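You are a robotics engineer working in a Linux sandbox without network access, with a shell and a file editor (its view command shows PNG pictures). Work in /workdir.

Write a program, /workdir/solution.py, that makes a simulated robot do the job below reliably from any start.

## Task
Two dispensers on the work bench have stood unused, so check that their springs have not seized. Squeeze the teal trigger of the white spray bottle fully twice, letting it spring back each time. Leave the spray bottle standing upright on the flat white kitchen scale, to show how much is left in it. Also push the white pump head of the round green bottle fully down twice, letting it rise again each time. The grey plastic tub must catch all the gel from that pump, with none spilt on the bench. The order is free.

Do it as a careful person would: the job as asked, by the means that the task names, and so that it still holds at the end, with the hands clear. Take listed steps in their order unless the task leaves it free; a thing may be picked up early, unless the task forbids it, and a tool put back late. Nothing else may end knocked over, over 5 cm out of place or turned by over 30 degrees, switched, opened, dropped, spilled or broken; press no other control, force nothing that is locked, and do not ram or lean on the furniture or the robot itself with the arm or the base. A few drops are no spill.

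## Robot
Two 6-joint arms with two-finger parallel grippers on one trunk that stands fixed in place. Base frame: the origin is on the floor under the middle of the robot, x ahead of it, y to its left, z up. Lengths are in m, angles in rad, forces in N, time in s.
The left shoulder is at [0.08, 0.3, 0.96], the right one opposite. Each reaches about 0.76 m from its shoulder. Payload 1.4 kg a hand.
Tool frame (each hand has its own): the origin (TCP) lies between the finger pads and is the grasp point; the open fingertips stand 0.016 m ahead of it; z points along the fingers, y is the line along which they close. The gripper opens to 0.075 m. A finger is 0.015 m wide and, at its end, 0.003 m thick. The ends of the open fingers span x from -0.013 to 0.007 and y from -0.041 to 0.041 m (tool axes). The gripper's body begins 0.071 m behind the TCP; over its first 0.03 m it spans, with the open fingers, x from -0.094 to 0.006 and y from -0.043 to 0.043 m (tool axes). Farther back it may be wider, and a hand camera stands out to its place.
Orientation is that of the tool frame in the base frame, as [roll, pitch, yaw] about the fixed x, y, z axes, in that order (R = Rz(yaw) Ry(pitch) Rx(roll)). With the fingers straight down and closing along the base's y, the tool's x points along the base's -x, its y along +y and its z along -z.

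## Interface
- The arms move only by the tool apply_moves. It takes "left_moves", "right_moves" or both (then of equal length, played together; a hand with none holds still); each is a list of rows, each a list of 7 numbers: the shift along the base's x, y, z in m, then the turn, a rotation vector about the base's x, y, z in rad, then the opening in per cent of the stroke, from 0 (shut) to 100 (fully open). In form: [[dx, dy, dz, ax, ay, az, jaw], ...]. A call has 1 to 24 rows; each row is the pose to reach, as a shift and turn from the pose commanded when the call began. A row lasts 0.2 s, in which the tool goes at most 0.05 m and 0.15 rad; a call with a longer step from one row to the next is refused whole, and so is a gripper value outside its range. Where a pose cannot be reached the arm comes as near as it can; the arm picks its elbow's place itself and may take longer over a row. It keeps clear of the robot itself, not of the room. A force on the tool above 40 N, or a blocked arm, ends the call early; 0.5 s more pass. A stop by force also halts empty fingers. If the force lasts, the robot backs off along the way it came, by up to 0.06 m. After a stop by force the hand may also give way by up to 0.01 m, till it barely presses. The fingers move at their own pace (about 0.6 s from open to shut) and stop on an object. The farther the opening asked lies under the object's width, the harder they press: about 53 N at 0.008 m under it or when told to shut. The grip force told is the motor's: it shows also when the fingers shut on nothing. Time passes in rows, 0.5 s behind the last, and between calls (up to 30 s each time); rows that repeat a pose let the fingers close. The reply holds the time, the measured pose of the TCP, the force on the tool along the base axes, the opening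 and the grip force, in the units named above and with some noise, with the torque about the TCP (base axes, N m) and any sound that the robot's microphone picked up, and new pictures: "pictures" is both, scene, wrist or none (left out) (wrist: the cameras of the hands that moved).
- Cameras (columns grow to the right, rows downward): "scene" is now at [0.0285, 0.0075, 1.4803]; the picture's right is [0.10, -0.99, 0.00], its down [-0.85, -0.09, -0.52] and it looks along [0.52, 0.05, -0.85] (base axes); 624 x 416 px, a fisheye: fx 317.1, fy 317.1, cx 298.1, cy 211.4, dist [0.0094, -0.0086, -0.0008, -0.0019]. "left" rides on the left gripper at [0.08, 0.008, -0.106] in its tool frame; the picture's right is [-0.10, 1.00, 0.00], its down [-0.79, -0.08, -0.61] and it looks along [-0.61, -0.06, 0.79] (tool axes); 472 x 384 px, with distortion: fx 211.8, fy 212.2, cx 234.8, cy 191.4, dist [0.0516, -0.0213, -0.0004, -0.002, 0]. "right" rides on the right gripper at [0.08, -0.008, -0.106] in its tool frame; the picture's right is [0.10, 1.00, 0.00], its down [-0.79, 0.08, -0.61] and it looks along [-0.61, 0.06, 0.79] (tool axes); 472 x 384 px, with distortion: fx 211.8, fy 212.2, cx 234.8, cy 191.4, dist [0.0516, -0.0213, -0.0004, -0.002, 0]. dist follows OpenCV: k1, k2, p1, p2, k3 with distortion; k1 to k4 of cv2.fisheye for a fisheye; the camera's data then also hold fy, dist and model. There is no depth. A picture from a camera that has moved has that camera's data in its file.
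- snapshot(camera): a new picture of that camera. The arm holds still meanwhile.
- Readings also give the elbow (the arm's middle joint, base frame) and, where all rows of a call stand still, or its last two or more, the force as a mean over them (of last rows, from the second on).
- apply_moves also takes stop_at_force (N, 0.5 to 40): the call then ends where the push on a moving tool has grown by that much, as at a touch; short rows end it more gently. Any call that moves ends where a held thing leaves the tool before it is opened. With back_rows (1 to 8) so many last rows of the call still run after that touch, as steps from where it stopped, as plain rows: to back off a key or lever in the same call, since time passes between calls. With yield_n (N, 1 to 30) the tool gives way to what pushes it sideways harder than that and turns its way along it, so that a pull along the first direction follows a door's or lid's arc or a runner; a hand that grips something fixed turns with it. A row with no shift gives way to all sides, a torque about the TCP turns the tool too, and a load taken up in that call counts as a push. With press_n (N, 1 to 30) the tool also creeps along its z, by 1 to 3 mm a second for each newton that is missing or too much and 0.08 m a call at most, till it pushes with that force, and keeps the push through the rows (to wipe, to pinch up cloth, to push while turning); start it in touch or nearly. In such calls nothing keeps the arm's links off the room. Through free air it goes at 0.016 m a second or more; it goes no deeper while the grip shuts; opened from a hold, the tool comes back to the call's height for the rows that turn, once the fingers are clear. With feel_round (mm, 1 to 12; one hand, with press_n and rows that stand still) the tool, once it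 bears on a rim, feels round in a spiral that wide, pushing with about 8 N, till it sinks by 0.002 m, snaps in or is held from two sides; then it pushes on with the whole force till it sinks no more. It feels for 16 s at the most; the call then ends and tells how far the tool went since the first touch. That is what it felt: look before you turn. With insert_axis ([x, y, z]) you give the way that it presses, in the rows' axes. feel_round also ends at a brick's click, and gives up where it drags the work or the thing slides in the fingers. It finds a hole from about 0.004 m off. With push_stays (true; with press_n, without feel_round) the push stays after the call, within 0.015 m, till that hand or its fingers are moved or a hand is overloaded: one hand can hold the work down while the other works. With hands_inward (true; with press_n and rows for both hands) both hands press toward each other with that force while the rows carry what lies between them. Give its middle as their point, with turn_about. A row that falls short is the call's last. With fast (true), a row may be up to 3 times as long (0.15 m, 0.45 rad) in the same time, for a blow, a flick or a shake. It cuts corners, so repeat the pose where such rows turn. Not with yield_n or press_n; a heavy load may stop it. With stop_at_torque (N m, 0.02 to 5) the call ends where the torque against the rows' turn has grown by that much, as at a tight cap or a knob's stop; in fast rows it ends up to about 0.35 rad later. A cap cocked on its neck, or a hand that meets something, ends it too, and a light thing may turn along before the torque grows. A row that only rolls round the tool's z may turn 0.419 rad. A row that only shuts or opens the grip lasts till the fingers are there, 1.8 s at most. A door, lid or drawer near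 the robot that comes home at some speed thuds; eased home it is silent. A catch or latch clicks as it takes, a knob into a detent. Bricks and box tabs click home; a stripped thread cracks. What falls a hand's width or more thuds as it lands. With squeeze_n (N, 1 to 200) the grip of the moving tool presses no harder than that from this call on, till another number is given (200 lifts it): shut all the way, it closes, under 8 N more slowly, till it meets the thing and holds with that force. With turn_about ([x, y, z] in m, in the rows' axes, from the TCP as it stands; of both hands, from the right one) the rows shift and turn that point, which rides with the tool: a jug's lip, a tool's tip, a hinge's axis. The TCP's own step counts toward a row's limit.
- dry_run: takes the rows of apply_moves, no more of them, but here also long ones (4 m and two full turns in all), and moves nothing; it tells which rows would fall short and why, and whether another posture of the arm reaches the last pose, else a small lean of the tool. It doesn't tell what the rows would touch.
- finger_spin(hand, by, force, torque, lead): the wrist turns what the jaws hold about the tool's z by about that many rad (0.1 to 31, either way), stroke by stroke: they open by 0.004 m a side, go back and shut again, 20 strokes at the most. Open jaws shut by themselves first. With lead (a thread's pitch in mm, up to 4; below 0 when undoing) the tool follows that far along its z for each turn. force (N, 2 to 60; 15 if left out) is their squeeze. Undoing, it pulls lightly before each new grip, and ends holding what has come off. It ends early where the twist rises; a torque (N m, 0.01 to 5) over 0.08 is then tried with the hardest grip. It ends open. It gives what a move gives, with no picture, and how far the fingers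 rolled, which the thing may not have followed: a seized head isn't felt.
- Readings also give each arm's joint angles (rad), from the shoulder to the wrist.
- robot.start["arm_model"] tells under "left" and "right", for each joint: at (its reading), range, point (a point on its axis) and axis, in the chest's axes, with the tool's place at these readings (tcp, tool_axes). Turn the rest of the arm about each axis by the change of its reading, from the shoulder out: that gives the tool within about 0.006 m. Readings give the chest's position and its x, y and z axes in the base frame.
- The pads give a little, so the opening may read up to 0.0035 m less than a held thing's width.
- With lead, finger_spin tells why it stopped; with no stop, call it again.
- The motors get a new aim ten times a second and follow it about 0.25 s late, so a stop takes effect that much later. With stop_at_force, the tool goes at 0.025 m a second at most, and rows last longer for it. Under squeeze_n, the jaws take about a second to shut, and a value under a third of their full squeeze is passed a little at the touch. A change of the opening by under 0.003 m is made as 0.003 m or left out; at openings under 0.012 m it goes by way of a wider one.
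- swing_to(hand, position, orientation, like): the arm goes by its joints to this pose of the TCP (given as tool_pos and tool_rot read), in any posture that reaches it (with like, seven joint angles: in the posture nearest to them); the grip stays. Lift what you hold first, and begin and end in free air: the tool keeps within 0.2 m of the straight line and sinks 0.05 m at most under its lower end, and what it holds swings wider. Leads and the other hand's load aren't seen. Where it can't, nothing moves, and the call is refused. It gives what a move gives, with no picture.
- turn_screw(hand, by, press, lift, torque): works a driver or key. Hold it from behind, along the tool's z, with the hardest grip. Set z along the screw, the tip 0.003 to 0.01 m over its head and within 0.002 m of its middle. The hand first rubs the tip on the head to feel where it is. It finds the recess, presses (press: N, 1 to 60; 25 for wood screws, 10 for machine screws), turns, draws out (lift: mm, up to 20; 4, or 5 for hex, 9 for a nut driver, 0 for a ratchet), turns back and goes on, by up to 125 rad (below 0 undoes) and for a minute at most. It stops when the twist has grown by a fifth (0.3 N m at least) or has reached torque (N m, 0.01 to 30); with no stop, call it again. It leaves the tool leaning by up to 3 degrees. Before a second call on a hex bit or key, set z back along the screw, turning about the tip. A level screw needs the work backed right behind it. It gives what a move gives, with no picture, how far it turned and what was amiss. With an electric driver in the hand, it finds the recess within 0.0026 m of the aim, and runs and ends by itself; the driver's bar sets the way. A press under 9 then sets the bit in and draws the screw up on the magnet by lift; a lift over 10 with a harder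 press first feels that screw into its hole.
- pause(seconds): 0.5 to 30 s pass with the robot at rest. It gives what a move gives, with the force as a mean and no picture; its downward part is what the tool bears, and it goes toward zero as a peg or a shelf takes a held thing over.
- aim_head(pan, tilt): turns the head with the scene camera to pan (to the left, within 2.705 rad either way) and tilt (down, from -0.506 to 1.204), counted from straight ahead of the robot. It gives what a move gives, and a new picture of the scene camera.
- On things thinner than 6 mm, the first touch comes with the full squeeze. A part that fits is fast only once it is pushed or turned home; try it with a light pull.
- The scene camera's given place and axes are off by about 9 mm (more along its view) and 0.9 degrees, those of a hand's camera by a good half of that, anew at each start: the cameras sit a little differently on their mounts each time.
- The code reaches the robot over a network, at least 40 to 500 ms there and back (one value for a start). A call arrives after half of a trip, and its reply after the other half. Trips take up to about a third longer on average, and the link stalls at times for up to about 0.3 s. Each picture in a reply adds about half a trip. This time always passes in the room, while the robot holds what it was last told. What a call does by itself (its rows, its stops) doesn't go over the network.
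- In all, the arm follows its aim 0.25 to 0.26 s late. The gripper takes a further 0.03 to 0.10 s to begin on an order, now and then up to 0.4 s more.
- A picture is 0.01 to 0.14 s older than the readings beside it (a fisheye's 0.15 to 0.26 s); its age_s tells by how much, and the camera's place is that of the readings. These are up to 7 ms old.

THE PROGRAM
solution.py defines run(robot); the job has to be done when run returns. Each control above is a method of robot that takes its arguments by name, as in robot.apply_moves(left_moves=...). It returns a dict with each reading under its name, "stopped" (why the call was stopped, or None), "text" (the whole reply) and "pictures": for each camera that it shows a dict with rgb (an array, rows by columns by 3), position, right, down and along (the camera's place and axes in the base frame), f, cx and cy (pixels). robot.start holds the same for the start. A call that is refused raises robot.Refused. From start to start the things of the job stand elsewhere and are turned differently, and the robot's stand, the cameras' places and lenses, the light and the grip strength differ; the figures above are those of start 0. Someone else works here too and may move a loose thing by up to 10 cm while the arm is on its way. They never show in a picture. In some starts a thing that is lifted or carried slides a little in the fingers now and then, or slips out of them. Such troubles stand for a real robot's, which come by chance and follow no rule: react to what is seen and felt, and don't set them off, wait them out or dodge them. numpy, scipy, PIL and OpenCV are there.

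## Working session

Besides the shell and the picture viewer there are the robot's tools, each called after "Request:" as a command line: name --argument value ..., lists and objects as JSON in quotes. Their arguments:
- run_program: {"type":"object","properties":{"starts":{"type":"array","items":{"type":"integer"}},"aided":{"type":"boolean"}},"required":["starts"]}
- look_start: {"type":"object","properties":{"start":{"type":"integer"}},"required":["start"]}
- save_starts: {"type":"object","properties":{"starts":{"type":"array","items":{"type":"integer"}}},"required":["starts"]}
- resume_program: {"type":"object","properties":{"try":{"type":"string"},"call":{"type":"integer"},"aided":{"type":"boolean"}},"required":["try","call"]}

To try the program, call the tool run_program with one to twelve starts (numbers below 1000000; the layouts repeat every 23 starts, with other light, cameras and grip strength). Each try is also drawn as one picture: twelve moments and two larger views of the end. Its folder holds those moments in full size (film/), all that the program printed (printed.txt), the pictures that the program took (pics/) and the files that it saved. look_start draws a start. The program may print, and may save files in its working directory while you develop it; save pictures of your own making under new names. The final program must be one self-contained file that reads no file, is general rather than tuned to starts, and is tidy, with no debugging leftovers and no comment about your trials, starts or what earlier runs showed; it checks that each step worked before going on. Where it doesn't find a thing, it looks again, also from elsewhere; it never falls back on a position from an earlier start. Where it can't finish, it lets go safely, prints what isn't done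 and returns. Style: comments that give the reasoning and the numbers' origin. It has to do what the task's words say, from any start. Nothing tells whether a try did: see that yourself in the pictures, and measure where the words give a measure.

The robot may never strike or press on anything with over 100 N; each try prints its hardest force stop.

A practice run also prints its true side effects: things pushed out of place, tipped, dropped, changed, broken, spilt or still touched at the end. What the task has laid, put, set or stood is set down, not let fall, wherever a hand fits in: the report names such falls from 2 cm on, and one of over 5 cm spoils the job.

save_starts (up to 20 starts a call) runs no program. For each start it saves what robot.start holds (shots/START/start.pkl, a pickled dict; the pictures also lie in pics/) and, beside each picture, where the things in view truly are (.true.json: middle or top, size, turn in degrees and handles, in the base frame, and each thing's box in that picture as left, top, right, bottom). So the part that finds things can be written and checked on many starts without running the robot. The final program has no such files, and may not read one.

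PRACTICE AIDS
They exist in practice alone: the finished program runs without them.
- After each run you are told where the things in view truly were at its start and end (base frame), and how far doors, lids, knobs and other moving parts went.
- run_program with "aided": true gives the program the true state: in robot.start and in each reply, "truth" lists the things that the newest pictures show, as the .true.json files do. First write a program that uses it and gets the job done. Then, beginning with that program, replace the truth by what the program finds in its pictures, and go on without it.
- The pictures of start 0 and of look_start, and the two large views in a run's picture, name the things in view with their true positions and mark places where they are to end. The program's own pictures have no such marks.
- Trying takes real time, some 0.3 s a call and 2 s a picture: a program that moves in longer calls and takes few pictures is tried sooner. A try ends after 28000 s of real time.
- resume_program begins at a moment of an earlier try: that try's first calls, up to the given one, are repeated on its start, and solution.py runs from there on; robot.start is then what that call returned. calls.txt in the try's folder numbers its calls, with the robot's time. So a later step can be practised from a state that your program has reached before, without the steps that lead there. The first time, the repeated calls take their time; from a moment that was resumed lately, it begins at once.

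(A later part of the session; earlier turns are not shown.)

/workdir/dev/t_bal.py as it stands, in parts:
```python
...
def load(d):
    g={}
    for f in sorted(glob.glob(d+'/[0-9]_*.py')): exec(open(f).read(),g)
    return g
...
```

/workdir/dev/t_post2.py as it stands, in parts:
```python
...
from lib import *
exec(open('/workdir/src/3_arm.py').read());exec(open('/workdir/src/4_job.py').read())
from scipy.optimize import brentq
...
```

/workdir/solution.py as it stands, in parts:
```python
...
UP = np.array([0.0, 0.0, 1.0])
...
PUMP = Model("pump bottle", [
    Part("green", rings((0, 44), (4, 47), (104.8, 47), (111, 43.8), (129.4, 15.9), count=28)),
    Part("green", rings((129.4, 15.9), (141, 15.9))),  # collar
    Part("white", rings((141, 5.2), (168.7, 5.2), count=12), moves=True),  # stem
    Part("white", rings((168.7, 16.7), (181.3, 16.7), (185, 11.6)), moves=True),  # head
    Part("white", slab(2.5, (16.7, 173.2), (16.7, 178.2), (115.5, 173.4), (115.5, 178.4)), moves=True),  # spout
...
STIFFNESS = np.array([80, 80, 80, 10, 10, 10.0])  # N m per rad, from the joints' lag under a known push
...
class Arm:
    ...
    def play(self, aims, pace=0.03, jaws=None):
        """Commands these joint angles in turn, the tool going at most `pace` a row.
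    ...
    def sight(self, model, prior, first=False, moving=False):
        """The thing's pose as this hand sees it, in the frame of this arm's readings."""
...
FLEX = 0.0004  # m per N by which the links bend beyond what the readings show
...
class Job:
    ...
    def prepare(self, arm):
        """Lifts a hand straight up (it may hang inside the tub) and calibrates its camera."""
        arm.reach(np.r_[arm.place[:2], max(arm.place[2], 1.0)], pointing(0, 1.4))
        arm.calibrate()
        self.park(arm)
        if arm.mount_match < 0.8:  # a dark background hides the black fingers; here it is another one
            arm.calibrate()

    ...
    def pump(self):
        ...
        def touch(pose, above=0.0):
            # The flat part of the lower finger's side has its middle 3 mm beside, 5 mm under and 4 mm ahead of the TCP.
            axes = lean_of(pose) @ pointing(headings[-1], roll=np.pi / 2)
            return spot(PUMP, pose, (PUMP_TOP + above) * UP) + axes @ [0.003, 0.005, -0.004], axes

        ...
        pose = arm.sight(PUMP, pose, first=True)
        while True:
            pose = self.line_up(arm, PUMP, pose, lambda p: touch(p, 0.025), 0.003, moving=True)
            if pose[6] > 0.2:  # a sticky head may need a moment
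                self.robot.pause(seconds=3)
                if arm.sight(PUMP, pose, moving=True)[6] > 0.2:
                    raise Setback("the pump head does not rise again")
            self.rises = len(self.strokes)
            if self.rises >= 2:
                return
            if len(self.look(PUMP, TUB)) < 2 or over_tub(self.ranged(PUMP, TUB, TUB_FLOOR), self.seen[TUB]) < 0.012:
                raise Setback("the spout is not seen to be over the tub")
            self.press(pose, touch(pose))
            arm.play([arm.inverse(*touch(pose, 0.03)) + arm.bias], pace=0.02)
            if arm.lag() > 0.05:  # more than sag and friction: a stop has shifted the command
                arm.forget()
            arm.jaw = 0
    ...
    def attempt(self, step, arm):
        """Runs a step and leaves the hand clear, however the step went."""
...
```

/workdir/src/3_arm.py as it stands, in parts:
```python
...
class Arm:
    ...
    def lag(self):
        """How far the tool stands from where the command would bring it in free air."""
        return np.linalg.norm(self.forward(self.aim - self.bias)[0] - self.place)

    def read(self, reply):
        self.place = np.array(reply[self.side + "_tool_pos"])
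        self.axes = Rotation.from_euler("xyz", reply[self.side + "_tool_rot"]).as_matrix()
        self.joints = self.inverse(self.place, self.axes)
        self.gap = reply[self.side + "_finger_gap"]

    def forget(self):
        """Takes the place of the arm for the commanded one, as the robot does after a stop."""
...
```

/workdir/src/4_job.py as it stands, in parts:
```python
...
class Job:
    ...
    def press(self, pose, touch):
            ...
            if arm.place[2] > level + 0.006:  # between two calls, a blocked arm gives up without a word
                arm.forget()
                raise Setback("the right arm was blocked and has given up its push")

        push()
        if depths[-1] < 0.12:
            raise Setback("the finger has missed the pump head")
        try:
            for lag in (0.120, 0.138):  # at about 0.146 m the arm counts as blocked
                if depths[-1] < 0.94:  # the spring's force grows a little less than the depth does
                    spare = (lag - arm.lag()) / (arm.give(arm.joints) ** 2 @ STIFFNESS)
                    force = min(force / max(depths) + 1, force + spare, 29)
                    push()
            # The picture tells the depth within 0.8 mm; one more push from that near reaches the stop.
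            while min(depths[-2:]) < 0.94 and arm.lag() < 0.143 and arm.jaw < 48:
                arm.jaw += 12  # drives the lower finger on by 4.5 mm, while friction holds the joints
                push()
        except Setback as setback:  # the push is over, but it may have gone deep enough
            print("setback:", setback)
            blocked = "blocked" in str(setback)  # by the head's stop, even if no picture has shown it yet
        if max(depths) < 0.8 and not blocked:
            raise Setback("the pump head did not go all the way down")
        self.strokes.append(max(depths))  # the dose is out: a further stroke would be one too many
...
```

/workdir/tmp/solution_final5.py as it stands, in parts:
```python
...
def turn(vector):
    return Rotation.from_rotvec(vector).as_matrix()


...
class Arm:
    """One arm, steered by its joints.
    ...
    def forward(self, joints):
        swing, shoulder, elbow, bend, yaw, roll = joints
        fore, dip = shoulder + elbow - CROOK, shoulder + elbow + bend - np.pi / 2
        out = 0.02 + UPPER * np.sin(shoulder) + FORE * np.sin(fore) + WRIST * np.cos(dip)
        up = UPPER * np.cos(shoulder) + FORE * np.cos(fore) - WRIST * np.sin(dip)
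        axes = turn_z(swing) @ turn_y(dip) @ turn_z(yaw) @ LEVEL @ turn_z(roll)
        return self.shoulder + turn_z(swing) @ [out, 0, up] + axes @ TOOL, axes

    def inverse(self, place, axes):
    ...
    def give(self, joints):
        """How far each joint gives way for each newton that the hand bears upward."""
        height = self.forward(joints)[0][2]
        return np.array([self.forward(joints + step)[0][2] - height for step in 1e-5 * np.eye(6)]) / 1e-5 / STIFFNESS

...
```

```bash
cd /workdir && cat > dev/blockfeat.py <<'E'
import pickle,sys,glob,numpy as np,importlib.util
from scipy.spatial.transform import Rotation as Ro
np.set_printoptions(suppress=True,linewidth=220,precision=3)
sp=importlib.util.spec_from_file_location('s','/workdir/tmp/solution_final5.py');S=importlib.util.module_from_spec(sp);sp.loader.exec_module(S)
A=S.Arm.__new__(S.Arm);A.shoulder=np.array([.06,-.3,.96])
rows=[]
for d in sorted(sum((glob.glob(f'/workdir/runs/{p}*') for p in sys.argv[1:]),[])):
    try: L=pickle.load(open(d+'/log.pkl','rb'))
    except Exception: continue
    M=[e for e in L if e['kind']=='move' and e['hand']=='right']
    if not M: continue
    # commanded pose: cumulative, started from the first reply (free air), only until the first stop
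    r=M[0]['res'];p=np.array(r['right_tool_pos']);R=Ro.from_euler('xyz',r['right_tool_rot']).as_matrix()
    prevq=None;tp=None
    for e in M[1:]:
        r=e['res'];row=np.array(e['rows'][-1]);p=p+row[:3];R=S.turn(row[3:6])@R
        P=np.array(r['right_tool_pos']);RR=Ro.from_euler('xyz',r['right_tool_rot']).as_matrix();q=A.inverse(P,RR)
        F=np.array(r.get('right_mean force',r['right_ft_force']))
        qq=prevq if r['stopped'] else q
        if F[2]>22 and qq is not None:
            lev=A.give(qq)*S.STIFFNESS
            rows.append((d.split('/')[-1],e['n'],'BLOCK' if r['stopped'] else '',F[2],np.linalg.norm(p-A.forward(qq)[0]),A.inverse(p,R)-qq,lev*F[2],row[6],r['clock']))
        if r['stopped']: break
        prevq=q
for r in rows: print('%-13s %3d %5s F %.1f lag %.3f'%r[:5],r[5][1:],r[6][1:].round(2),'jaw %d t %.1f'%r[7:])
E
python dev/blockfeat.py 055 056 057 058 059 060 063
```

```text
058_start231   26       F 22.3 lag 0.109 [ 0.157  0.074  0.139  0.06  -0.104] [-11.15  -6.51  -1.16  -0.46   0.97] jaw 0 t 35.5
058_start231   28       F 25.1 lag 0.119 [ 0.17   0.075  0.183  0.068 -0.134] [-12.53  -7.3   -1.3   -0.58   1.1 ] jaw 0 t 37.2
058_start231   30       F 25.8 lag 0.123 [ 0.185  0.076  0.14   0.073 -0.093] [-12.88  -7.56  -1.37  -0.47   1.12] jaw 12 t 39.1
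058_start231   32       F 26.4 lag 0.125 [ 0.187  0.075  0.167  0.075 -0.115] [-13.17  -7.74  -1.4   -0.61   1.15] jaw 24 t 41.1
058_start231   34       F 26.9 lag 0.129 [ 0.187  0.075  0.213  0.072 -0.151] [-13.39  -7.85  -1.4   -0.83   1.17] jaw 36 t 43.1
058_start231   36 BLOCK F 27.6 lag 0.129 [ 0.187  0.075  0.213  0.072 -0.151] [-13.71  -8.04  -1.43  -0.85   1.19] jaw 48 t 44.6
058_start484   25       F 22.6 lag 0.111 [ 0.164  0.096  0.036  0.038 -0.026] [-11.35  -6.69  -1.23  -0.18   0.99] jaw 0 t 37.2
058_start484   27       F 25.2 lag 0.123 [ 0.171  0.107  0.1    0.036 -0.081] [-12.6   -7.36  -1.33  -0.34   1.1 ] jaw 0 t 39.2
058_start484   29       F 26.3 lag 0.127 [ 0.181  0.107  0.087  0.041 -0.063] [-13.18  -7.74  -1.42  -0.34   1.15] jaw 12 t 41.3
058_start484   31       F 26.9 lag 0.130 [ 0.182  0.126  0.056  0.036 -0.049] [-13.5   -7.94  -1.43  -0.3    1.17] jaw 24 t 43.4
058_start484   40       F 23.0 lag 0.110 [ 0.149  0.104  0.075  0.042 -0.062] [-11.52  -6.75  -1.23  -0.36   1.  ] jaw 0 t 54.5
058_start484   42       F 25.2 lag 0.121 [ 0.164  0.112  0.105  0.048 -0.085] [-12.65  -7.39  -1.35  -0.43   1.1 ] jaw 0 t 56.5
058_start484   44       F 25.9 lag 0.125 [ 0.17   0.135  0.027  0.045 -0.034] [-13.01  -7.64  -1.38  -0.22   1.13] jaw 12 t 58.6
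058_start484   46       F 26.9 lag 0.128 [ 0.175  0.127  0.064  0.048 -0.053] [-13.5   -7.94  -1.44  -0.39   1.17] jaw 24 t 60.7
058_start485   19       F 27.9 lag 0.107 [ 0.187  0.086  0.055  0.049 -0.073] [-11.99  -7.38  -1.54  -0.19   1.22] jaw 0 t 34.1
058_start485   21       F 29.6 lag 0.112 [ 0.188  0.081  0.129  0.056 -0.121] [-12.73  -7.84  -1.65  -0.55   1.3 ] jaw 12 t 36.4
058_start485   30       F 27.1 lag 0.102 [ 0.179  0.083  0.073  0.042 -0.07 ] [-11.56  -7.08  -1.42  -0.3    1.19] jaw 0 t 47.6
058_start485   32       F 28.1 lag 0.107 [ 0.186  0.084  0.094  0.046 -0.09 ] [-12.01  -7.39  -1.48  -0.45   1.24] jaw 12 t 49.9
058_start492   20       F 23.1 lag 0.114 [ 0.171  0.077  0.074  0.009 -0.052] [-11.7   -6.77  -1.21   0.07   1.02] jaw 0 t 34.8
058_start492   22       F 26.8 lag 0.129 [ 0.191  0.087  0.11   0.008 -0.075] [-13.56  -7.82  -1.4    0.08   1.18] jaw 0 t 37.1
058_start492   24       F 26.7 lag 0.131 [ 0.191  0.084  0.143  0.01  -0.105] [-13.56  -7.81  -1.41  -0.06   1.18] jaw 12 t 39.4
058_start492   39       F 22.7 lag 0.111 [ 0.169  0.072  0.083  0.026 -0.054] [-11.49  -6.64  -1.19  -0.05   1.  ] jaw 0 t 56.4
058_start492   41       F 26.1 lag 0.128 [ 0.192  0.101  0.045  0.024 -0.034] [-13.2   -7.6   -1.34   0.18   1.15] jaw 0 t 58.7
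058_start492   43       F 27.0 lag 0.130 [ 0.192  0.083  0.14   0.031 -0.092] [-13.64  -7.85  -1.42  -0.16   1.19] jaw 12 t 61.0
058_start494   39       F 22.2 lag 0.122 [ 0.169  0.076  0.099 -0.009 -0.07 ] [-11.92  -6.74  -1.22   0.18   0.98] jaw 12 t 56.1
059_start1     19       F 24.0 lag 0.116 [ 0.174  0.077  0.089  0.044 -0.065] [-12.18  -7.09  -1.25  -0.09   1.05] jaw 0 t 33.4
059_start1     21       F 26.8 lag 0.128 [ 0.187  0.08   0.152  0.049 -0.114] [-13.58  -7.88  -1.4   -0.24   1.17] jaw 0 t 35.3
059_start1     23       F 27.2 lag 0.132 [ 0.197  0.101  0.068  0.048 -0.061] [-13.8   -8.06  -1.42   0.01   1.18] jaw 12 t 37.5
059_start1     37       F 23.1 lag 0.109 [ 0.172  0.079  0.024  0.052 -0.01 ] [-11.64  -6.73  -1.12  -0.18   1.01] jaw 0 t 52.9
059_start1     39       F 25.5 lag 0.119 [ 0.183  0.09   0.038  0.056 -0.022] [-12.88  -7.43  -1.23  -0.2    1.11] jaw 0 t 54.8
059_start1     41       F 26.1 lag 0.123 [ 0.188  0.097  0.036  0.055 -0.021] [-13.16  -7.6   -1.25  -0.24   1.14] jaw 12 t 56.9
059_start231   26       F 22.5 lag 0.110 [ 0.159  0.065  0.163  0.067 -0.117] [-11.25  -6.59  -1.2   -0.48   0.98] jaw 0 t 36.2
059_start231   28       F 25.4 lag 0.120 [ 0.169  0.07   0.216  0.073 -0.157] [-12.68  -7.39  -1.35  -0.64   1.11] jaw 0 t 38.0
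059_start231   30       F 25.6 lag 0.124 [ 0.18   0.073  0.187  0.075 -0.136] [-12.77  -7.48  -1.37  -0.58   1.11] jaw 12 t 40.0
059_start231   32       F 26.6 lag 0.127 [ 0.185  0.083  0.165  0.074 -0.116] [-13.27  -7.8   -1.42  -0.57   1.15] jaw 24 t 41.9
059_start231   34       F 27.4 lag 0.131 [ 0.191  0.08   0.181  0.076 -0.13 ] [-13.66  -8.06  -1.47  -0.68   1.19] jaw 36 t 43.8
059_start231   45       F 23.3 lag 0.111 [ 0.163  0.079  0.114  0.066 -0.087] [-11.62  -6.78  -1.2   -0.42   1.01] jaw 0 t 55.3
059_start231   47       F 25.9 lag 0.121 [ 0.167  0.078  0.224  0.076 -0.17 ] [-12.93  -7.49  -1.32  -0.76   1.13] jaw 0 t 57.2
059_start231   49       F 26.1 lag 0.125 [ 0.181  0.08   0.174  0.079 -0.131] [-13.04  -7.61  -1.36  -0.62   1.14] jaw 12 t 59.2
059_start231   51       F 27.0 lag 0.128 [ 0.179  0.083  0.214  0.076 -0.162] [-13.47  -7.85  -1.38  -0.83   1.17] jaw 24 t 61.1
059_start231   53       F 27.9 lag 0.132 [ 0.191  0.079  0.205  0.082 -0.152] [-13.91  -8.16  -1.46  -0.85   1.21] jaw 36 t 63.0
059_start471   20       F 22.2 lag 0.125 [ 0.169  0.082  0.109  0.009 -0.07 ] [-11.98  -6.91  -1.45   0.13   0.98] jaw 0 t 41.1
059_start471   22       F 25.1 lag 0.141 [ 0.184  0.094  0.151  0.001 -0.096] [-13.51  -7.76  -1.62   0.11   1.1 ] jaw 0 t 43.8
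059_start471   24       F 25.6 lag 0.143 [ 0.188  0.087  0.174  0.008 -0.12 ] [-13.79  -7.94  -1.68   0.03   1.12] jaw 12 t 46.7
059_start471   26 BLOCK F 25.4 lag 0.143 [ 0.188  0.087  0.174  0.008 -0.12 ] [-13.73  -7.91  -1.67   0.03   1.12] jaw 24 t 49.2
059_start484   23       F 24.0 lag 0.118 [ 0.166  0.102  0.063  0.052 -0.061] [-12.16  -7.18  -1.38  -0.12   1.05] jaw 0 t 37.0
059_start484   25       F 27.1 lag 0.132 [ 0.183  0.098  0.16   0.06  -0.125] [-13.7   -8.05  -1.56  -0.39   1.18] jaw 0 t 39.0
059_start484   27 BLOCK F 27.4 lag 0.132 [ 0.183  0.098  0.16   0.06  -0.125] [-13.88  -8.15  -1.58  -0.39   1.2 ] jaw 12 t 41.2
059_start486   19       F 24.9 lag 0.113 [ 0.161  0.074  0.172  0.028 -0.136] [-12.02  -7.23  -1.54  -0.04   1.1 ] jaw 0 t 37.2
059_start486   21       F 25.6 lag 0.118 [ 0.17   0.076  0.161  0.031 -0.146] [-12.38  -7.49  -1.6   -0.04   1.13] jaw 12 t 39.7
059_start486   32       F 25.3 lag 0.115 [ 0.167  0.077  0.155  0.015 -0.124] [-12.1   -7.28  -1.5    0.08   1.11] jaw 0 t 53.9
059_start486   34       F 26.2 lag 0.118 [ 0.172  0.086  0.142  0.012 -0.114] [-12.56  -7.58  -1.54   0.08   1.15] jaw 12 t 56.3
059_start492   20       F 24.0 lag 0.118 [ 0.176  0.071  0.119  0.035 -0.088] [-12.18  -7.02  -1.29  -0.2    1.05] jaw 0 t 36.0
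059_start492   22       F 27.1 lag 0.132 [ 0.193  0.098  0.089  0.034 -0.078] [-13.82  -7.94  -1.45   0.01   1.19] jaw 0 t 38.4
059_start492   24 BLOCK F 27.1 lag 0.132 [ 0.193  0.098  0.089  0.034 -0.078] [-13.8   -7.92  -1.45   0.01   1.19] jaw 12 t 40.4
060_start250   23       F 25.3 lag 0.122 [ 0.17   0.084  0.149 -0.011 -0.126] [-12.62  -7.42  -1.5    0.21   1.11] jaw 0 t 35.0
060_start250   25       F 25.6 lag 0.125 [ 0.174  0.079  0.168 -0.004 -0.142] [-12.81  -7.55  -1.55   0.13   1.13] jaw 12 t 36.9
060_start250   36       F 24.1 lag 0.117 [ 0.162  0.083  0.137 -0.022 -0.109] [-12.    -7.09  -1.42   0.34   1.06] jaw 0 t 48.3
060_start250   38       F 24.7 lag 0.121 [ 0.168  0.092  0.114 -0.026 -0.099] [-12.29  -7.28  -1.44   0.38   1.09] jaw 12 t 50.2
060_start486   20       F 24.5 lag 0.109 [ 0.158  0.069  0.154  0.027 -0.132] [-11.86  -7.15  -1.51   0.12   1.08] jaw 0 t 37.7
060_start486   22       F 25.3 lag 0.114 [ 0.162  0.072  0.174  0.027 -0.154] [-12.24  -7.4   -1.56   0.     1.11] jaw 12 t 40.2
060_start486   33       F 25.0 lag 0.113 [ 0.16   0.074  0.174  0.007 -0.146] [-12.01  -7.22  -1.48   0.13   1.1 ] jaw 0 t 54.2
060_start486   35       F 25.6 lag 0.117 [ 0.165  0.081  0.173  0.005 -0.143] [-12.31  -7.43  -1.51   0.08   1.13] jaw 12 t 56.7
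060_start489   27       F 24.3 lag 0.117 [ 0.178  0.062  0.128  0.001 -0.104] [-11.91  -7.19  -1.55   0.3    1.07] jaw 0 t 46.3
060_start489   29       F 25.3 lag 0.121 [ 0.179  0.078  0.118 -0.007 -0.1  ] [-12.45  -7.52  -1.59   0.28   1.11] jaw 12 t 49.0
060_start489   38       F 24.6 lag 0.116 [ 0.175  0.064  0.136 -0.005 -0.111] [-12.06  -7.25  -1.53   0.27   1.08] jaw 0 t 62.7
060_start489   40       F 26.1 lag 0.121 [ 0.176  0.079  0.128 -0.012 -0.107] [-12.79  -7.7   -1.59   0.25   1.15] jaw 12 t 65.4
063_start513   23       F 25.0 lag 0.124 [ 0.186  0.072  0.123 -0.005 -0.098] [-12.54  -7.33  -1.4    0.2    1.1 ] jaw 0 t 33.4
063_start513   25 BLOCK F 27.3 lag 0.139 [ 0.206  0.083  0.138 -0.008 -0.112] [-13.69  -8.    -1.52   0.22   1.2 ] jaw 0 t 35.5
063_start515   17       F 24.7 lag 0.125 [ 0.18   0.074  0.151 -0.011 -0.119] [-12.54  -7.26  -1.29   0.26   1.09] jaw 0 t 31.0
063_start515   19       F 27.1 lag 0.135 [ 0.191  0.083  0.171 -0.012 -0.132] [-13.77  -7.95  -1.42   0.32   1.19] jaw 0 t 33.0
063_start515   21 BLOCK F 27.2 lag 0.135 [ 0.191  0.083  0.171 -0.012 -0.132] [-13.81  -7.97  -1.42   0.32   1.2 ] jaw 12 t 34.6
```

```bash
cd /workdir && cat > dev/shove.py <<'E'
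_read=Arm.read
def read(self,reply):
    _read(self,reply);self.push=reply.get(self.side+'_mean force',reply[self.side+'_ft_force'])[2]
Arm.read=read
PLAN=[(4,1),(4,2),(7,1),(7,2),(7,3),(9,2)]
def press(self,pose,touch):
    arm,force,depths=self.right,12,[0.0]
    lever=-arm.give(arm.joints)[1]*STIFFNESS[1]
    def push(*forces,pace=0.02):
        aims=[]
        for f in forces:
            goal=arm.inverse(touch[0]-(0.013*min(f/20,1)+0.0003*f)*UP,touch[1]);aims.append(goal+arm.bias-f*arm.give(goal))
        arm.play(aims,pace=pace)
        depths.append(arm.sight(PUMP,pose-np.r_[FLEX*force*UP,np.zeros(4)],moving=True)[6])
        print('  ',np.round(forces,1),'F %.1f tau %.2f depth %.2f true %.3f z %.4f'%(arm.push,arm.push*lever,depths[-1],TRUTH['stain gel pump']['now']/.013,arm.place[2]))
    extra,n=PLAN[len(self.strokes)];print('stroke',extra,n,'lever %.3f'%lever)
    try:
        push(*[force]*3)
        for lim in (11.8,13.2):
            force=force+lim/lever-arm.push;push(*[force]*3)
        push(*[force+extra]*n,*[force]*3,pace=0.048)
    except Setback as e: print('   ',str(e)[:60],'F %.1f'%arm.push)
    self.strokes.append(max(depths))
Job.press=press
def _run(robot):
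    job = Job(robot)
    for arm in (job.left, job.right):
        job.attempt(lambda: job.prepare(arm), arm)
    job.attempt(job.pump, job.right)
E
cat src/[0-9]_*.py dev/dbg.py dev/shove.py | sed 's/if self.rises >= 2:/if self.rises >= 6:/' > solution.py; python -m py_compile solution.py
```

```text
(no output)
```

Request:
run_program --starts '[471,231,513]' --aided true

```text
start 471: the program ran to its end; ended at 175 s after 114 calls; force stops 0; side effects: none; picture: runs/064_start471/film.png
truly, at the start (base frame, m): spray bottle trigger middle [0.485, 0.066, 1.085], turned to -0.0 degrees (shut 0.0, open 20.0); spray bottle middle [0.483, 0.103, 0.995], turned 92.0 degrees; kitchen scale pan top [0.598, 0.26, 0.878], turned -90.0 degrees; stain gel pump middle [0.642, -0.15, 1.038], slid to -0.0 (shut 0.0, open 0.013); kitchen scale middle [0.58, 0.26, 0.869], turned -90.0 degrees; drip tub middle [0.62, -0.2, 0.91], turned 90.0 degrees; stain gel pump bottle middle [0.62, -0.15, 0.934], turned 90.0 degrees; sponge middle [0.75, 0.32, 0.876]; face cloth middle [0.58, 0.679, 0.863], its own corners [[0.671, 0.572, 0.863], [0.688, 0.768, 0.863], [0.492, 0.783, 0.863], [0.472, 0.59, 0.864]], 100% lying open
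truly, at the end (base frame, m): spray bottle trigger middle [0.485, 0.066, 1.085], turned to -0.0 degrees (shut 0.0, open 20.0); spray bottle middle [0.483, 0.103, 0.995], turned 92.0 degrees; kitchen scale pan top [0.598, 0.26, 0.878], turned -90.0 degrees; stain gel pump middle [0.642, -0.15, 1.038], slid to -0.0 (shut 0.0, open 0.013); kitchen scale tare button middle [0.494, 0.205, 0.879], slid to -0.0 (shut 0.0, open 0.002); kitchen scale middle [0.58, 0.26, 0.869], turned -90.0 degrees; stain gel pump bottle middle [0.62, -0.15, 0.934], turned 90.0 degrees; drip tub middle [0.62, -0.2, 0.91], turned 90.0 degrees
truly, parts that move: spray bottle trigger turns from 0 (shut) to 20 (open) degrees: -0 at the start, -0 to -0 on the way, -0 at the end; stain gel pump slides from 0 (shut) to 13 (open) mm: -0 at the start, -0 to 12.1 on the way, -0 at the end; kitchen scale tare button slides from 0 (shut) to 2 (open) mm: -0 at the start, -0 to -0 on the way, -0 at the end; bobble remover switch turns from 0 (shut) to 50 (open) degrees: -0 at the start, -0 to -0 on the way, -0 at the end
stroke 4 1 lever 0.539
   [12 12 12] F 12.7 tau 6.82 depth 0.44 true 0.446 z 1.0432
   [21.3 21.3 21.3] F 22.2 tau 11.97 depth 0.82 true 0.831 z 1.0362
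   [23.5 23.5 23.5] F 24.1 tau 12.95 depth 0.86 true 0.885 z 1.0333
   [27.5 23.5 23.5 23.5] F 23.9 tau 12.87 depth 0.91 true 0.931 z 1.0327
stroke 4 2 lever 0.539
   [12 12 12] F 11.5 tau 6.21 depth 0.35 true 0.369 z 1.0444
   [22.4 22.4 22.4] F 22.0 tau 11.85 depth 0.81 true 0.823 z 1.0357
   [24.9 24.9 24.9] F 23.8 tau 12.84 depth 0.86 true 0.885 z 1.0329
    the right arm was stopped: stopped in row 4 (right hand): th F 2.9
stroke 7 1 lever 0.539
   [12 12 12] F 11.0 tau 5.93 depth 0.37 true 0.385 z 1.0445
   [22.9 22.9 22.9] F 21.9 tau 11.78 depth 0.81 true 0.831 z 1.0359
   [25.5 25.5 25.5] F 24.6 tau 13.25 depth 0.88 true 0.915 z 1.0328
    the right arm was stopped: stopped in row 3 (right hand): th F 6.0
stroke 7 2 lever 0.538
   [12 12 12] F 11.2 tau 6.06 depth 0.37 true 0.377 z 1.0441
   [22.7 22.7 22.7] F 21.7 tau 11.68 depth 0.79 true 0.808 z 1.0363
   [25.5 25.5 25.5] F 23.9 tau 12.86 depth 0.89 true 0.923 z 1.0328
    the right arm was stopped: stopped in row 3 (right hand): th F 4.2
stroke 7 3 lever 0.538
   [12 12 12] F 11.2 tau 6.04 depth 0.35 true 0.362 z 1.0445
   [22.7 22.7 22.7] F 21.3 tau 11.47 depth 0.80 true 0.823 z 1.0359
   [25.9 25.9 25.9] F 24.7 tau 13.31 depth 0.89 true 0.923 z 1.0326
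    the right arm was stopped: stopped in row 3 (right hand): th F 5.1
stroke 9 2 lever 0.539
   [12 12 12] F 11.5 tau 6.22 depth 0.39 true 0.415 z 1.0437
   [22.3 22.3 22.3] F 21.4 tau 11.55 depth 0.79 true 0.808 z 1.0369
   [25.4 25.4 25.4] F 24.5 tau 13.21 depth 0.90 true 0.923 z 1.0328
    the right arm was stopped: stopped in row 3 (right hand): th F 4.6

start 231: the program ran to its end; ended at 138 s after 132 calls; force stops 0; side effects: none; picture: runs/064_start231/film.png
truly, at the start (base frame, m): spray bottle middle [0.511, 0.033, 0.995], turned 171.0 degrees; kitchen scale pan top [0.598, 0.26, 0.878], turned -90.0 degrees; stain gel pump middle [0.642, -0.15, 1.038], slid to -0.0 (shut 0.0, open 0.013); kitchen scale middle [0.58, 0.26, 0.869], turned -90.0 degrees; drip tub middle [0.62, -0.2, 0.91], turned 90.0 degrees; stain gel pump bottle middle [0.62, -0.15, 0.934], turned 90.0 degrees; sponge middle [0.75, 0.32, 0.876]; soap end middle [0.78, 0.13, 0.867], turned 60.0 degrees; face cloth middle [0.58, 0.679, 0.863], its own corners [[0.671, 0.572, 0.863], [0.688, 0.768, 0.863], [0.492, 0.783, 0.863], [0.472, 0.59, 0.864]], 100% lying open
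truly, at the end (base frame, m): spray bottle trigger middle [0.548, 0.027, 1.085], turned to -0.0 degrees (shut 0.0, open 20.0); spray bottle middle [0.511, 0.033, 0.995], turned 171.0 degrees; kitchen scale pan top [0.598, 0.26, 0.878], turned -90.0 degrees; stain gel pump middle [0.625, -0.151, 1.038], slid to -0.0 (shut 0.0, open 0.013); stain gel pump bottle middle [0.603, -0.152, 0.934], turned 92.0 degrees; kitchen scale middle [0.58, 0.26, 0.869], turned -90.0 degrees; drip tub middle [0.62, -0.2, 0.91], turned 90.0 degrees
truly, parts that move: stain gel pump slides from 0 (shut) to 13 (open) mm: -0 at the start, -0 to 12.8 on the way, -0 at the end; spray bottle trigger turns from 0 (shut) to 20 (open) degrees: -0 at the start, -0 to -0 on the way, -0 at the end; bobble remover switch turns from 0 (shut) to 50 (open) degrees: -0 at the start, -0 to -0 on the way, -0 at the end
stroke 4 1 lever 0.499
   [12 12 12] F 9.5 tau 4.75 depth 0.31 true 0.292 z 1.0646
   [26.1 26.1 26.1] F 22.4 tau 11.18 depth 0.80 true 0.815 z 1.0489
   [30.2 30.2 30.2] F 25.8 tau 12.85 depth 0.90 true 0.915 z 1.0445
   [34.2 30.2 30.2 30.2] F 26.3 tau 13.12 depth 0.91 true 0.923 z 1.0443
stroke 4 2 lever 0.497
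   [12 12 12] F 11.1 tau 5.50 depth 0.35 true 0.354 z 1.0628
   [24.7 24.7 24.7] F 22.7 tau 11.31 depth 0.79 true 0.808 z 1.0478
   [28.5 28.5 28.5] F 25.9 tau 12.88 depth 0.93 true 0.954 z 1.0439
    the right arm was stopped: stopped in row 4 (right hand): th F 6.9
stroke 7 1 lever 0.496
   [12 12 12] F 11.0 tau 5.48 depth 0.37 true 0.377 z 1.0617
   [24.7 24.7 24.7] F 23.3 tau 11.59 depth 0.80 true 0.815 z 1.0462
   [28. 28. 28.] F 25.4 tau 12.60 depth 0.91 true 0.923 z 1.0435
   [35. 28. 28. 28.] F 26.1 tau 12.94 depth 0.96 true 0.954 z 1.0423
stroke 7 2 lever 0.495
   [12 12 12] F 9.9 tau 4.89 depth 0.32 true 0.323 z 1.0634
   [26. 26. 26.] F 22.5 tau 11.13 depth 0.83 true 0.846 z 1.0468
   [30.1 30.1 30.1] F 25.9 tau 12.82 depth 0.95 true 0.946 z 1.0423
    the right arm was stopped: stopped in row 3 (right hand): th F 8.4
stroke 7 3 lever 0.479
   [12 12 12] F 9.6 tau 4.59 depth 0.33 true 0.338 z 1.0637
   [27.1 27.1 27.1] F 23.8 tau 11.39 depth 0.83 true 0.831 z 1.0467
   [30.8 30.8 30.8] F 26.6 tau 12.75 depth 0.93 true 0.938 z 1.0428
    the right arm was stopped: stopped in row 3 (right hand): th F 7.7
stroke 9 2 lever 0.479
   [12 12 12] F 9.8 tau 4.67 depth 0.32 true 0.323 z 1.0625
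   [26.9 26.9 26.9] F 23.1 tau 11.06 depth 0.81 true 0.823 z 1.0461
   [31.3 31.3 31.3] F 27.3 tau 13.08 depth 0.98 true 0.985 z 1.0407
    the right arm was stopped: stopped in row 3 (right hand): th F 7.5

start 513: the program ran to its end; ended at 124 s after 121 calls; force stops 0; side effects: none; picture: runs/064_start513/film.png
truly, at the start (base frame, m): spray bottle middle [0.533, 0.075, 0.995], turned 175.0 degrees; stain gel pump middle [0.592, -0.1, 1.038], slid to -0.0 (shut 0.0, open 0.013); kitchen scale tare button middle [0.444, 0.255, 0.879], slid to -0.0 (shut 0.0, open 0.002); kitchen scale middle [0.53, 0.31, 0.869], turned -90.0 degrees; drip tub middle [0.57, -0.15, 0.91], turned 90.0 degrees; sponge middle [0.7, 0.37, 0.876]; stain gel pump bottle middle [0.57, -0.1, 0.934], turned 90.0 degrees; soap end middle [0.73, 0.18, 0.867], turned 60.0 degrees; docket pad middle [0.72, -0.37, 0.864], turned -90.0 degrees; enamel bowl middle [0.82, 0.28, 0.888], turned 90.0 degrees; dosing cup middle [0.82, 0.45, 0.898], turned -90.0 degrees
truly, at the end (base frame, m): spray bottle trigger middle [0.57, 0.072, 1.085], turned to -0.0 degrees (shut 0.0, open 20.0); spray bottle middle [0.533, 0.075, 0.995], turned 175.0 degrees; kitchen scale pan top [0.548, 0.31, 0.878], turned -90.0 degrees; stain gel pump middle [0.592, -0.1, 1.038], slid to -0.0 (shut 0.0, open 0.013); kitchen scale tare button middle [0.444, 0.255, 0.879], slid to -0.0 (shut 0.0, open 0.002); kitchen scale middle [0.53, 0.31, 0.869], turned -90.0 degrees; drip tub middle [0.57, -0.15, 0.91], turned 90.0 degrees; stain gel pump bottle middle [0.57, -0.1, 0.934], turned 90.0 degrees; sponge middle [0.7, 0.37, 0.876]
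truly, parts that move: stain gel pump slides from 0 (shut) to 13 (open) mm: -0 at the start, -0 to 13 on the way, -0 at the end; kitchen scale tare button slides from 0 (shut) to 2 (open) mm: -0 at the start, -0 to -0 on the way, -0 at the end; spray bottle trigger turns from 0 (shut) to 20 (open) degrees: -0 at the start, -0 to -0 on the way, -0 at the end; bobble remover switch turns from 0 (shut) to 50 (open) degrees: -0 at the start, -0 to -0 on the way, -0 at the end
stroke 4 1 lever 0.501
   [12 12 12] F 12.6 tau 6.31 depth 0.50 true 0.508 z 1.0415
   [23. 23. 23.] F 23.2 tau 11.63 depth 0.86 true 0.869 z 1.0326
   [26.1 26.1 26.1] F 26.0 tau 13.02 depth 0.94 true 0.954 z 1.0279
   [30.1 26.1 26.1 26.1] F 26.4 tau 13.20 depth 0.99 true 1.000 z 1.0276
stroke 4 2 lever 0.500
   [12 12 12] F 11.5 tau 5.76 depth 0.37 true 0.369 z 1.0435
   [24.1 24.1 24.1] F 23.2 tau 11.63 depth 0.88 true 0.885 z 1.0333
   [27.2 27.2 27.2] F 25.5 tau 12.78 depth 0.95 true 0.962 z 1.0293
    the right arm was stopped: stopped in row 3 (right hand): th F 6.5
stroke 7 1 lever 0.500
   [12 12 12] F 11.2 tau 5.61 depth 0.37 true 0.377 z 1.0433
   [24.4 24.4 24.4] F 23.4 tau 11.73 depth 0.88 true 0.892 z 1.0339
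   [27.3 27.3 27.3] F 26.0 tau 13.01 depth 0.96 true 0.977 z 1.0293
    the right arm was stopped: stopped in row 3 (right hand): th F 5.7
stroke 7 2 lever 0.501
   [12 12 12] F 11.2 tau 5.62 depth 0.39 true 0.400 z 1.0433
   [24.3 24.3 24.3] F 23.5 tau 11.75 depth 0.86 true 0.877 z 1.0345
   [27.2 27.2 27.2] F 26.0 tau 13.01 depth 0.94 true 0.954 z 1.0301
    the right arm was stopped: stopped in row 3 (right hand): th F 4.8
stroke 7 3 lever 0.500
   [12 12 12] F 11.7 tau 5.86 depth 0.43 true 0.438 z 1.0424
   [23.9 23.9 23.9] F 23.2 tau 11.59 depth 0.85 true 0.869 z 1.0339
   [27.1 27.1 27.1] F 26.3 tau 13.13 depth 0.94 true 0.962 z 1.0291
    the right arm was stopped: stopped in row 3 (right hand): th F 6.3
stroke 9 2 lever 0.500
   [12 12 12] F 12.4 tau 6.19 depth 0.44 true 0.446 z 1.0424
   [23.2 23.2 23.2] F 23.4 tau 11.67 depth 0.87 true 0.885 z 1.0343
   [26.3 26.3 26.3] F 25.6 tau 12.78 depth 0.94 true 0.962 z 1.0284
    the right arm was stopped: stopped in row 3 (right hand): th F 6.3
```

```bash
cd /workdir && python - <<'E'
def rep(p,a,b):
    s=open(p).read();assert s.count(a)==1,a;open(p,'w').write(s.replace(a,b))
rep('src/3_arm.py','''    def read(self, reply):
''','''    def spare(self, torque):
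        """How much harder the hand may push down within this torque of the shoulder, and the wrist's 30 N."""
        lever = -self.give(self.joints)[1] * STIFFNESS[1]
        return min(torque / lever, 30) - self.pushing

    def read(self, reply):
''')
rep('src/3_arm.py','''        self.gap = reply[self.side + "_finger_gap"]
''','''        self.gap = reply[self.side + "_finger_gap"]
        self.pushing = reply.get(self.side + "_mean force", reply[self.side + "_ft_force"])[2]
''')
rep('src/4_job.py','''            for lag in (0.120, 0.138):  # at about 0.146 m the arm counts as blocked
''','''            for torque in (11.8, 13.2):  # from 13.7 N m on, the arm counts as blocked
''')
rep('src/4_job.py','''                    spare = (lag - arm.lag()) / (arm.give(arm.joints) ** 2 @ STIFFNESS)
                    force = min(force / max(depths) + 1, force + spare, 29)
''','''                    force = min(force / max(depths) + 1, force + arm.spare(torque))
''')
rep('src/4_job.py',"arm.lag() < 0.143 and arm.jaw < 48","arm.jaw < 60")
E
cat src/[0-9]_*.py dev/dbg.py dev/pumponly.py > solution.py; python -m py_compile solution.py; sed -n '/def press/,/strokes.append/p' src/4_job.py
```

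```text
    def press(self, pose, touch):
        """One stroke, in stages, watching the stem and pushing no harder than it takes."""
        arm, force, depths, blocked = self.right, 12, [0.0], False

        def push():
            goal = arm.inverse(touch[0] - (0.013 * min(force / 20, 1) + 0.0003 * force) * UP, touch[1])
            arm.play([goal + arm.bias - force * arm.give(goal)] * 3, pace=0.02)
            level = arm.place[2]
            depths.append(arm.sight(PUMP, pose - np.r_[FLEX * force * UP, np.zeros(4)], moving=True)[6])
            if arm.place[2] > level + 0.006:  # between two calls, a blocked arm gives up without a word
                arm.forget()
                raise Setback("the right arm was blocked and has given up its push")

        push()
        if depths[-1] < 0.12:
            raise Setback("the finger has missed the pump head")
        try:
            for torque in (11.8, 13.2):  # from 13.7 N m on, the arm counts as blocked
                if depths[-1] < 0.94:  # the spring's force grows a little less than the depth does
                    force = min(force / max(depths) + 1, force + arm.spare(torque))
                    push()
            # The picture tells the depth within 0.8 mm; one more push from that near reaches the stop.
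            while min(depths[-2:]) < 0.94 and arm.jaw < 60:
                arm.jaw += 12  # drives the lower finger on by 4.5 mm, while friction holds the joints
                push()
        except Setback as setback:  # the push is over, but it may have gone deep enough
            print("setback:", setback)
            blocked = "blocked" in str(setback)  # by the head's stop, even if no picture has shown it yet
        if max(depths) < 0.8 and not blocked:
            raise Setback("the pump head did not go all the way down")
        self.strokes.append(max(depths))  # the dose is out: a further stroke would be one too many
```

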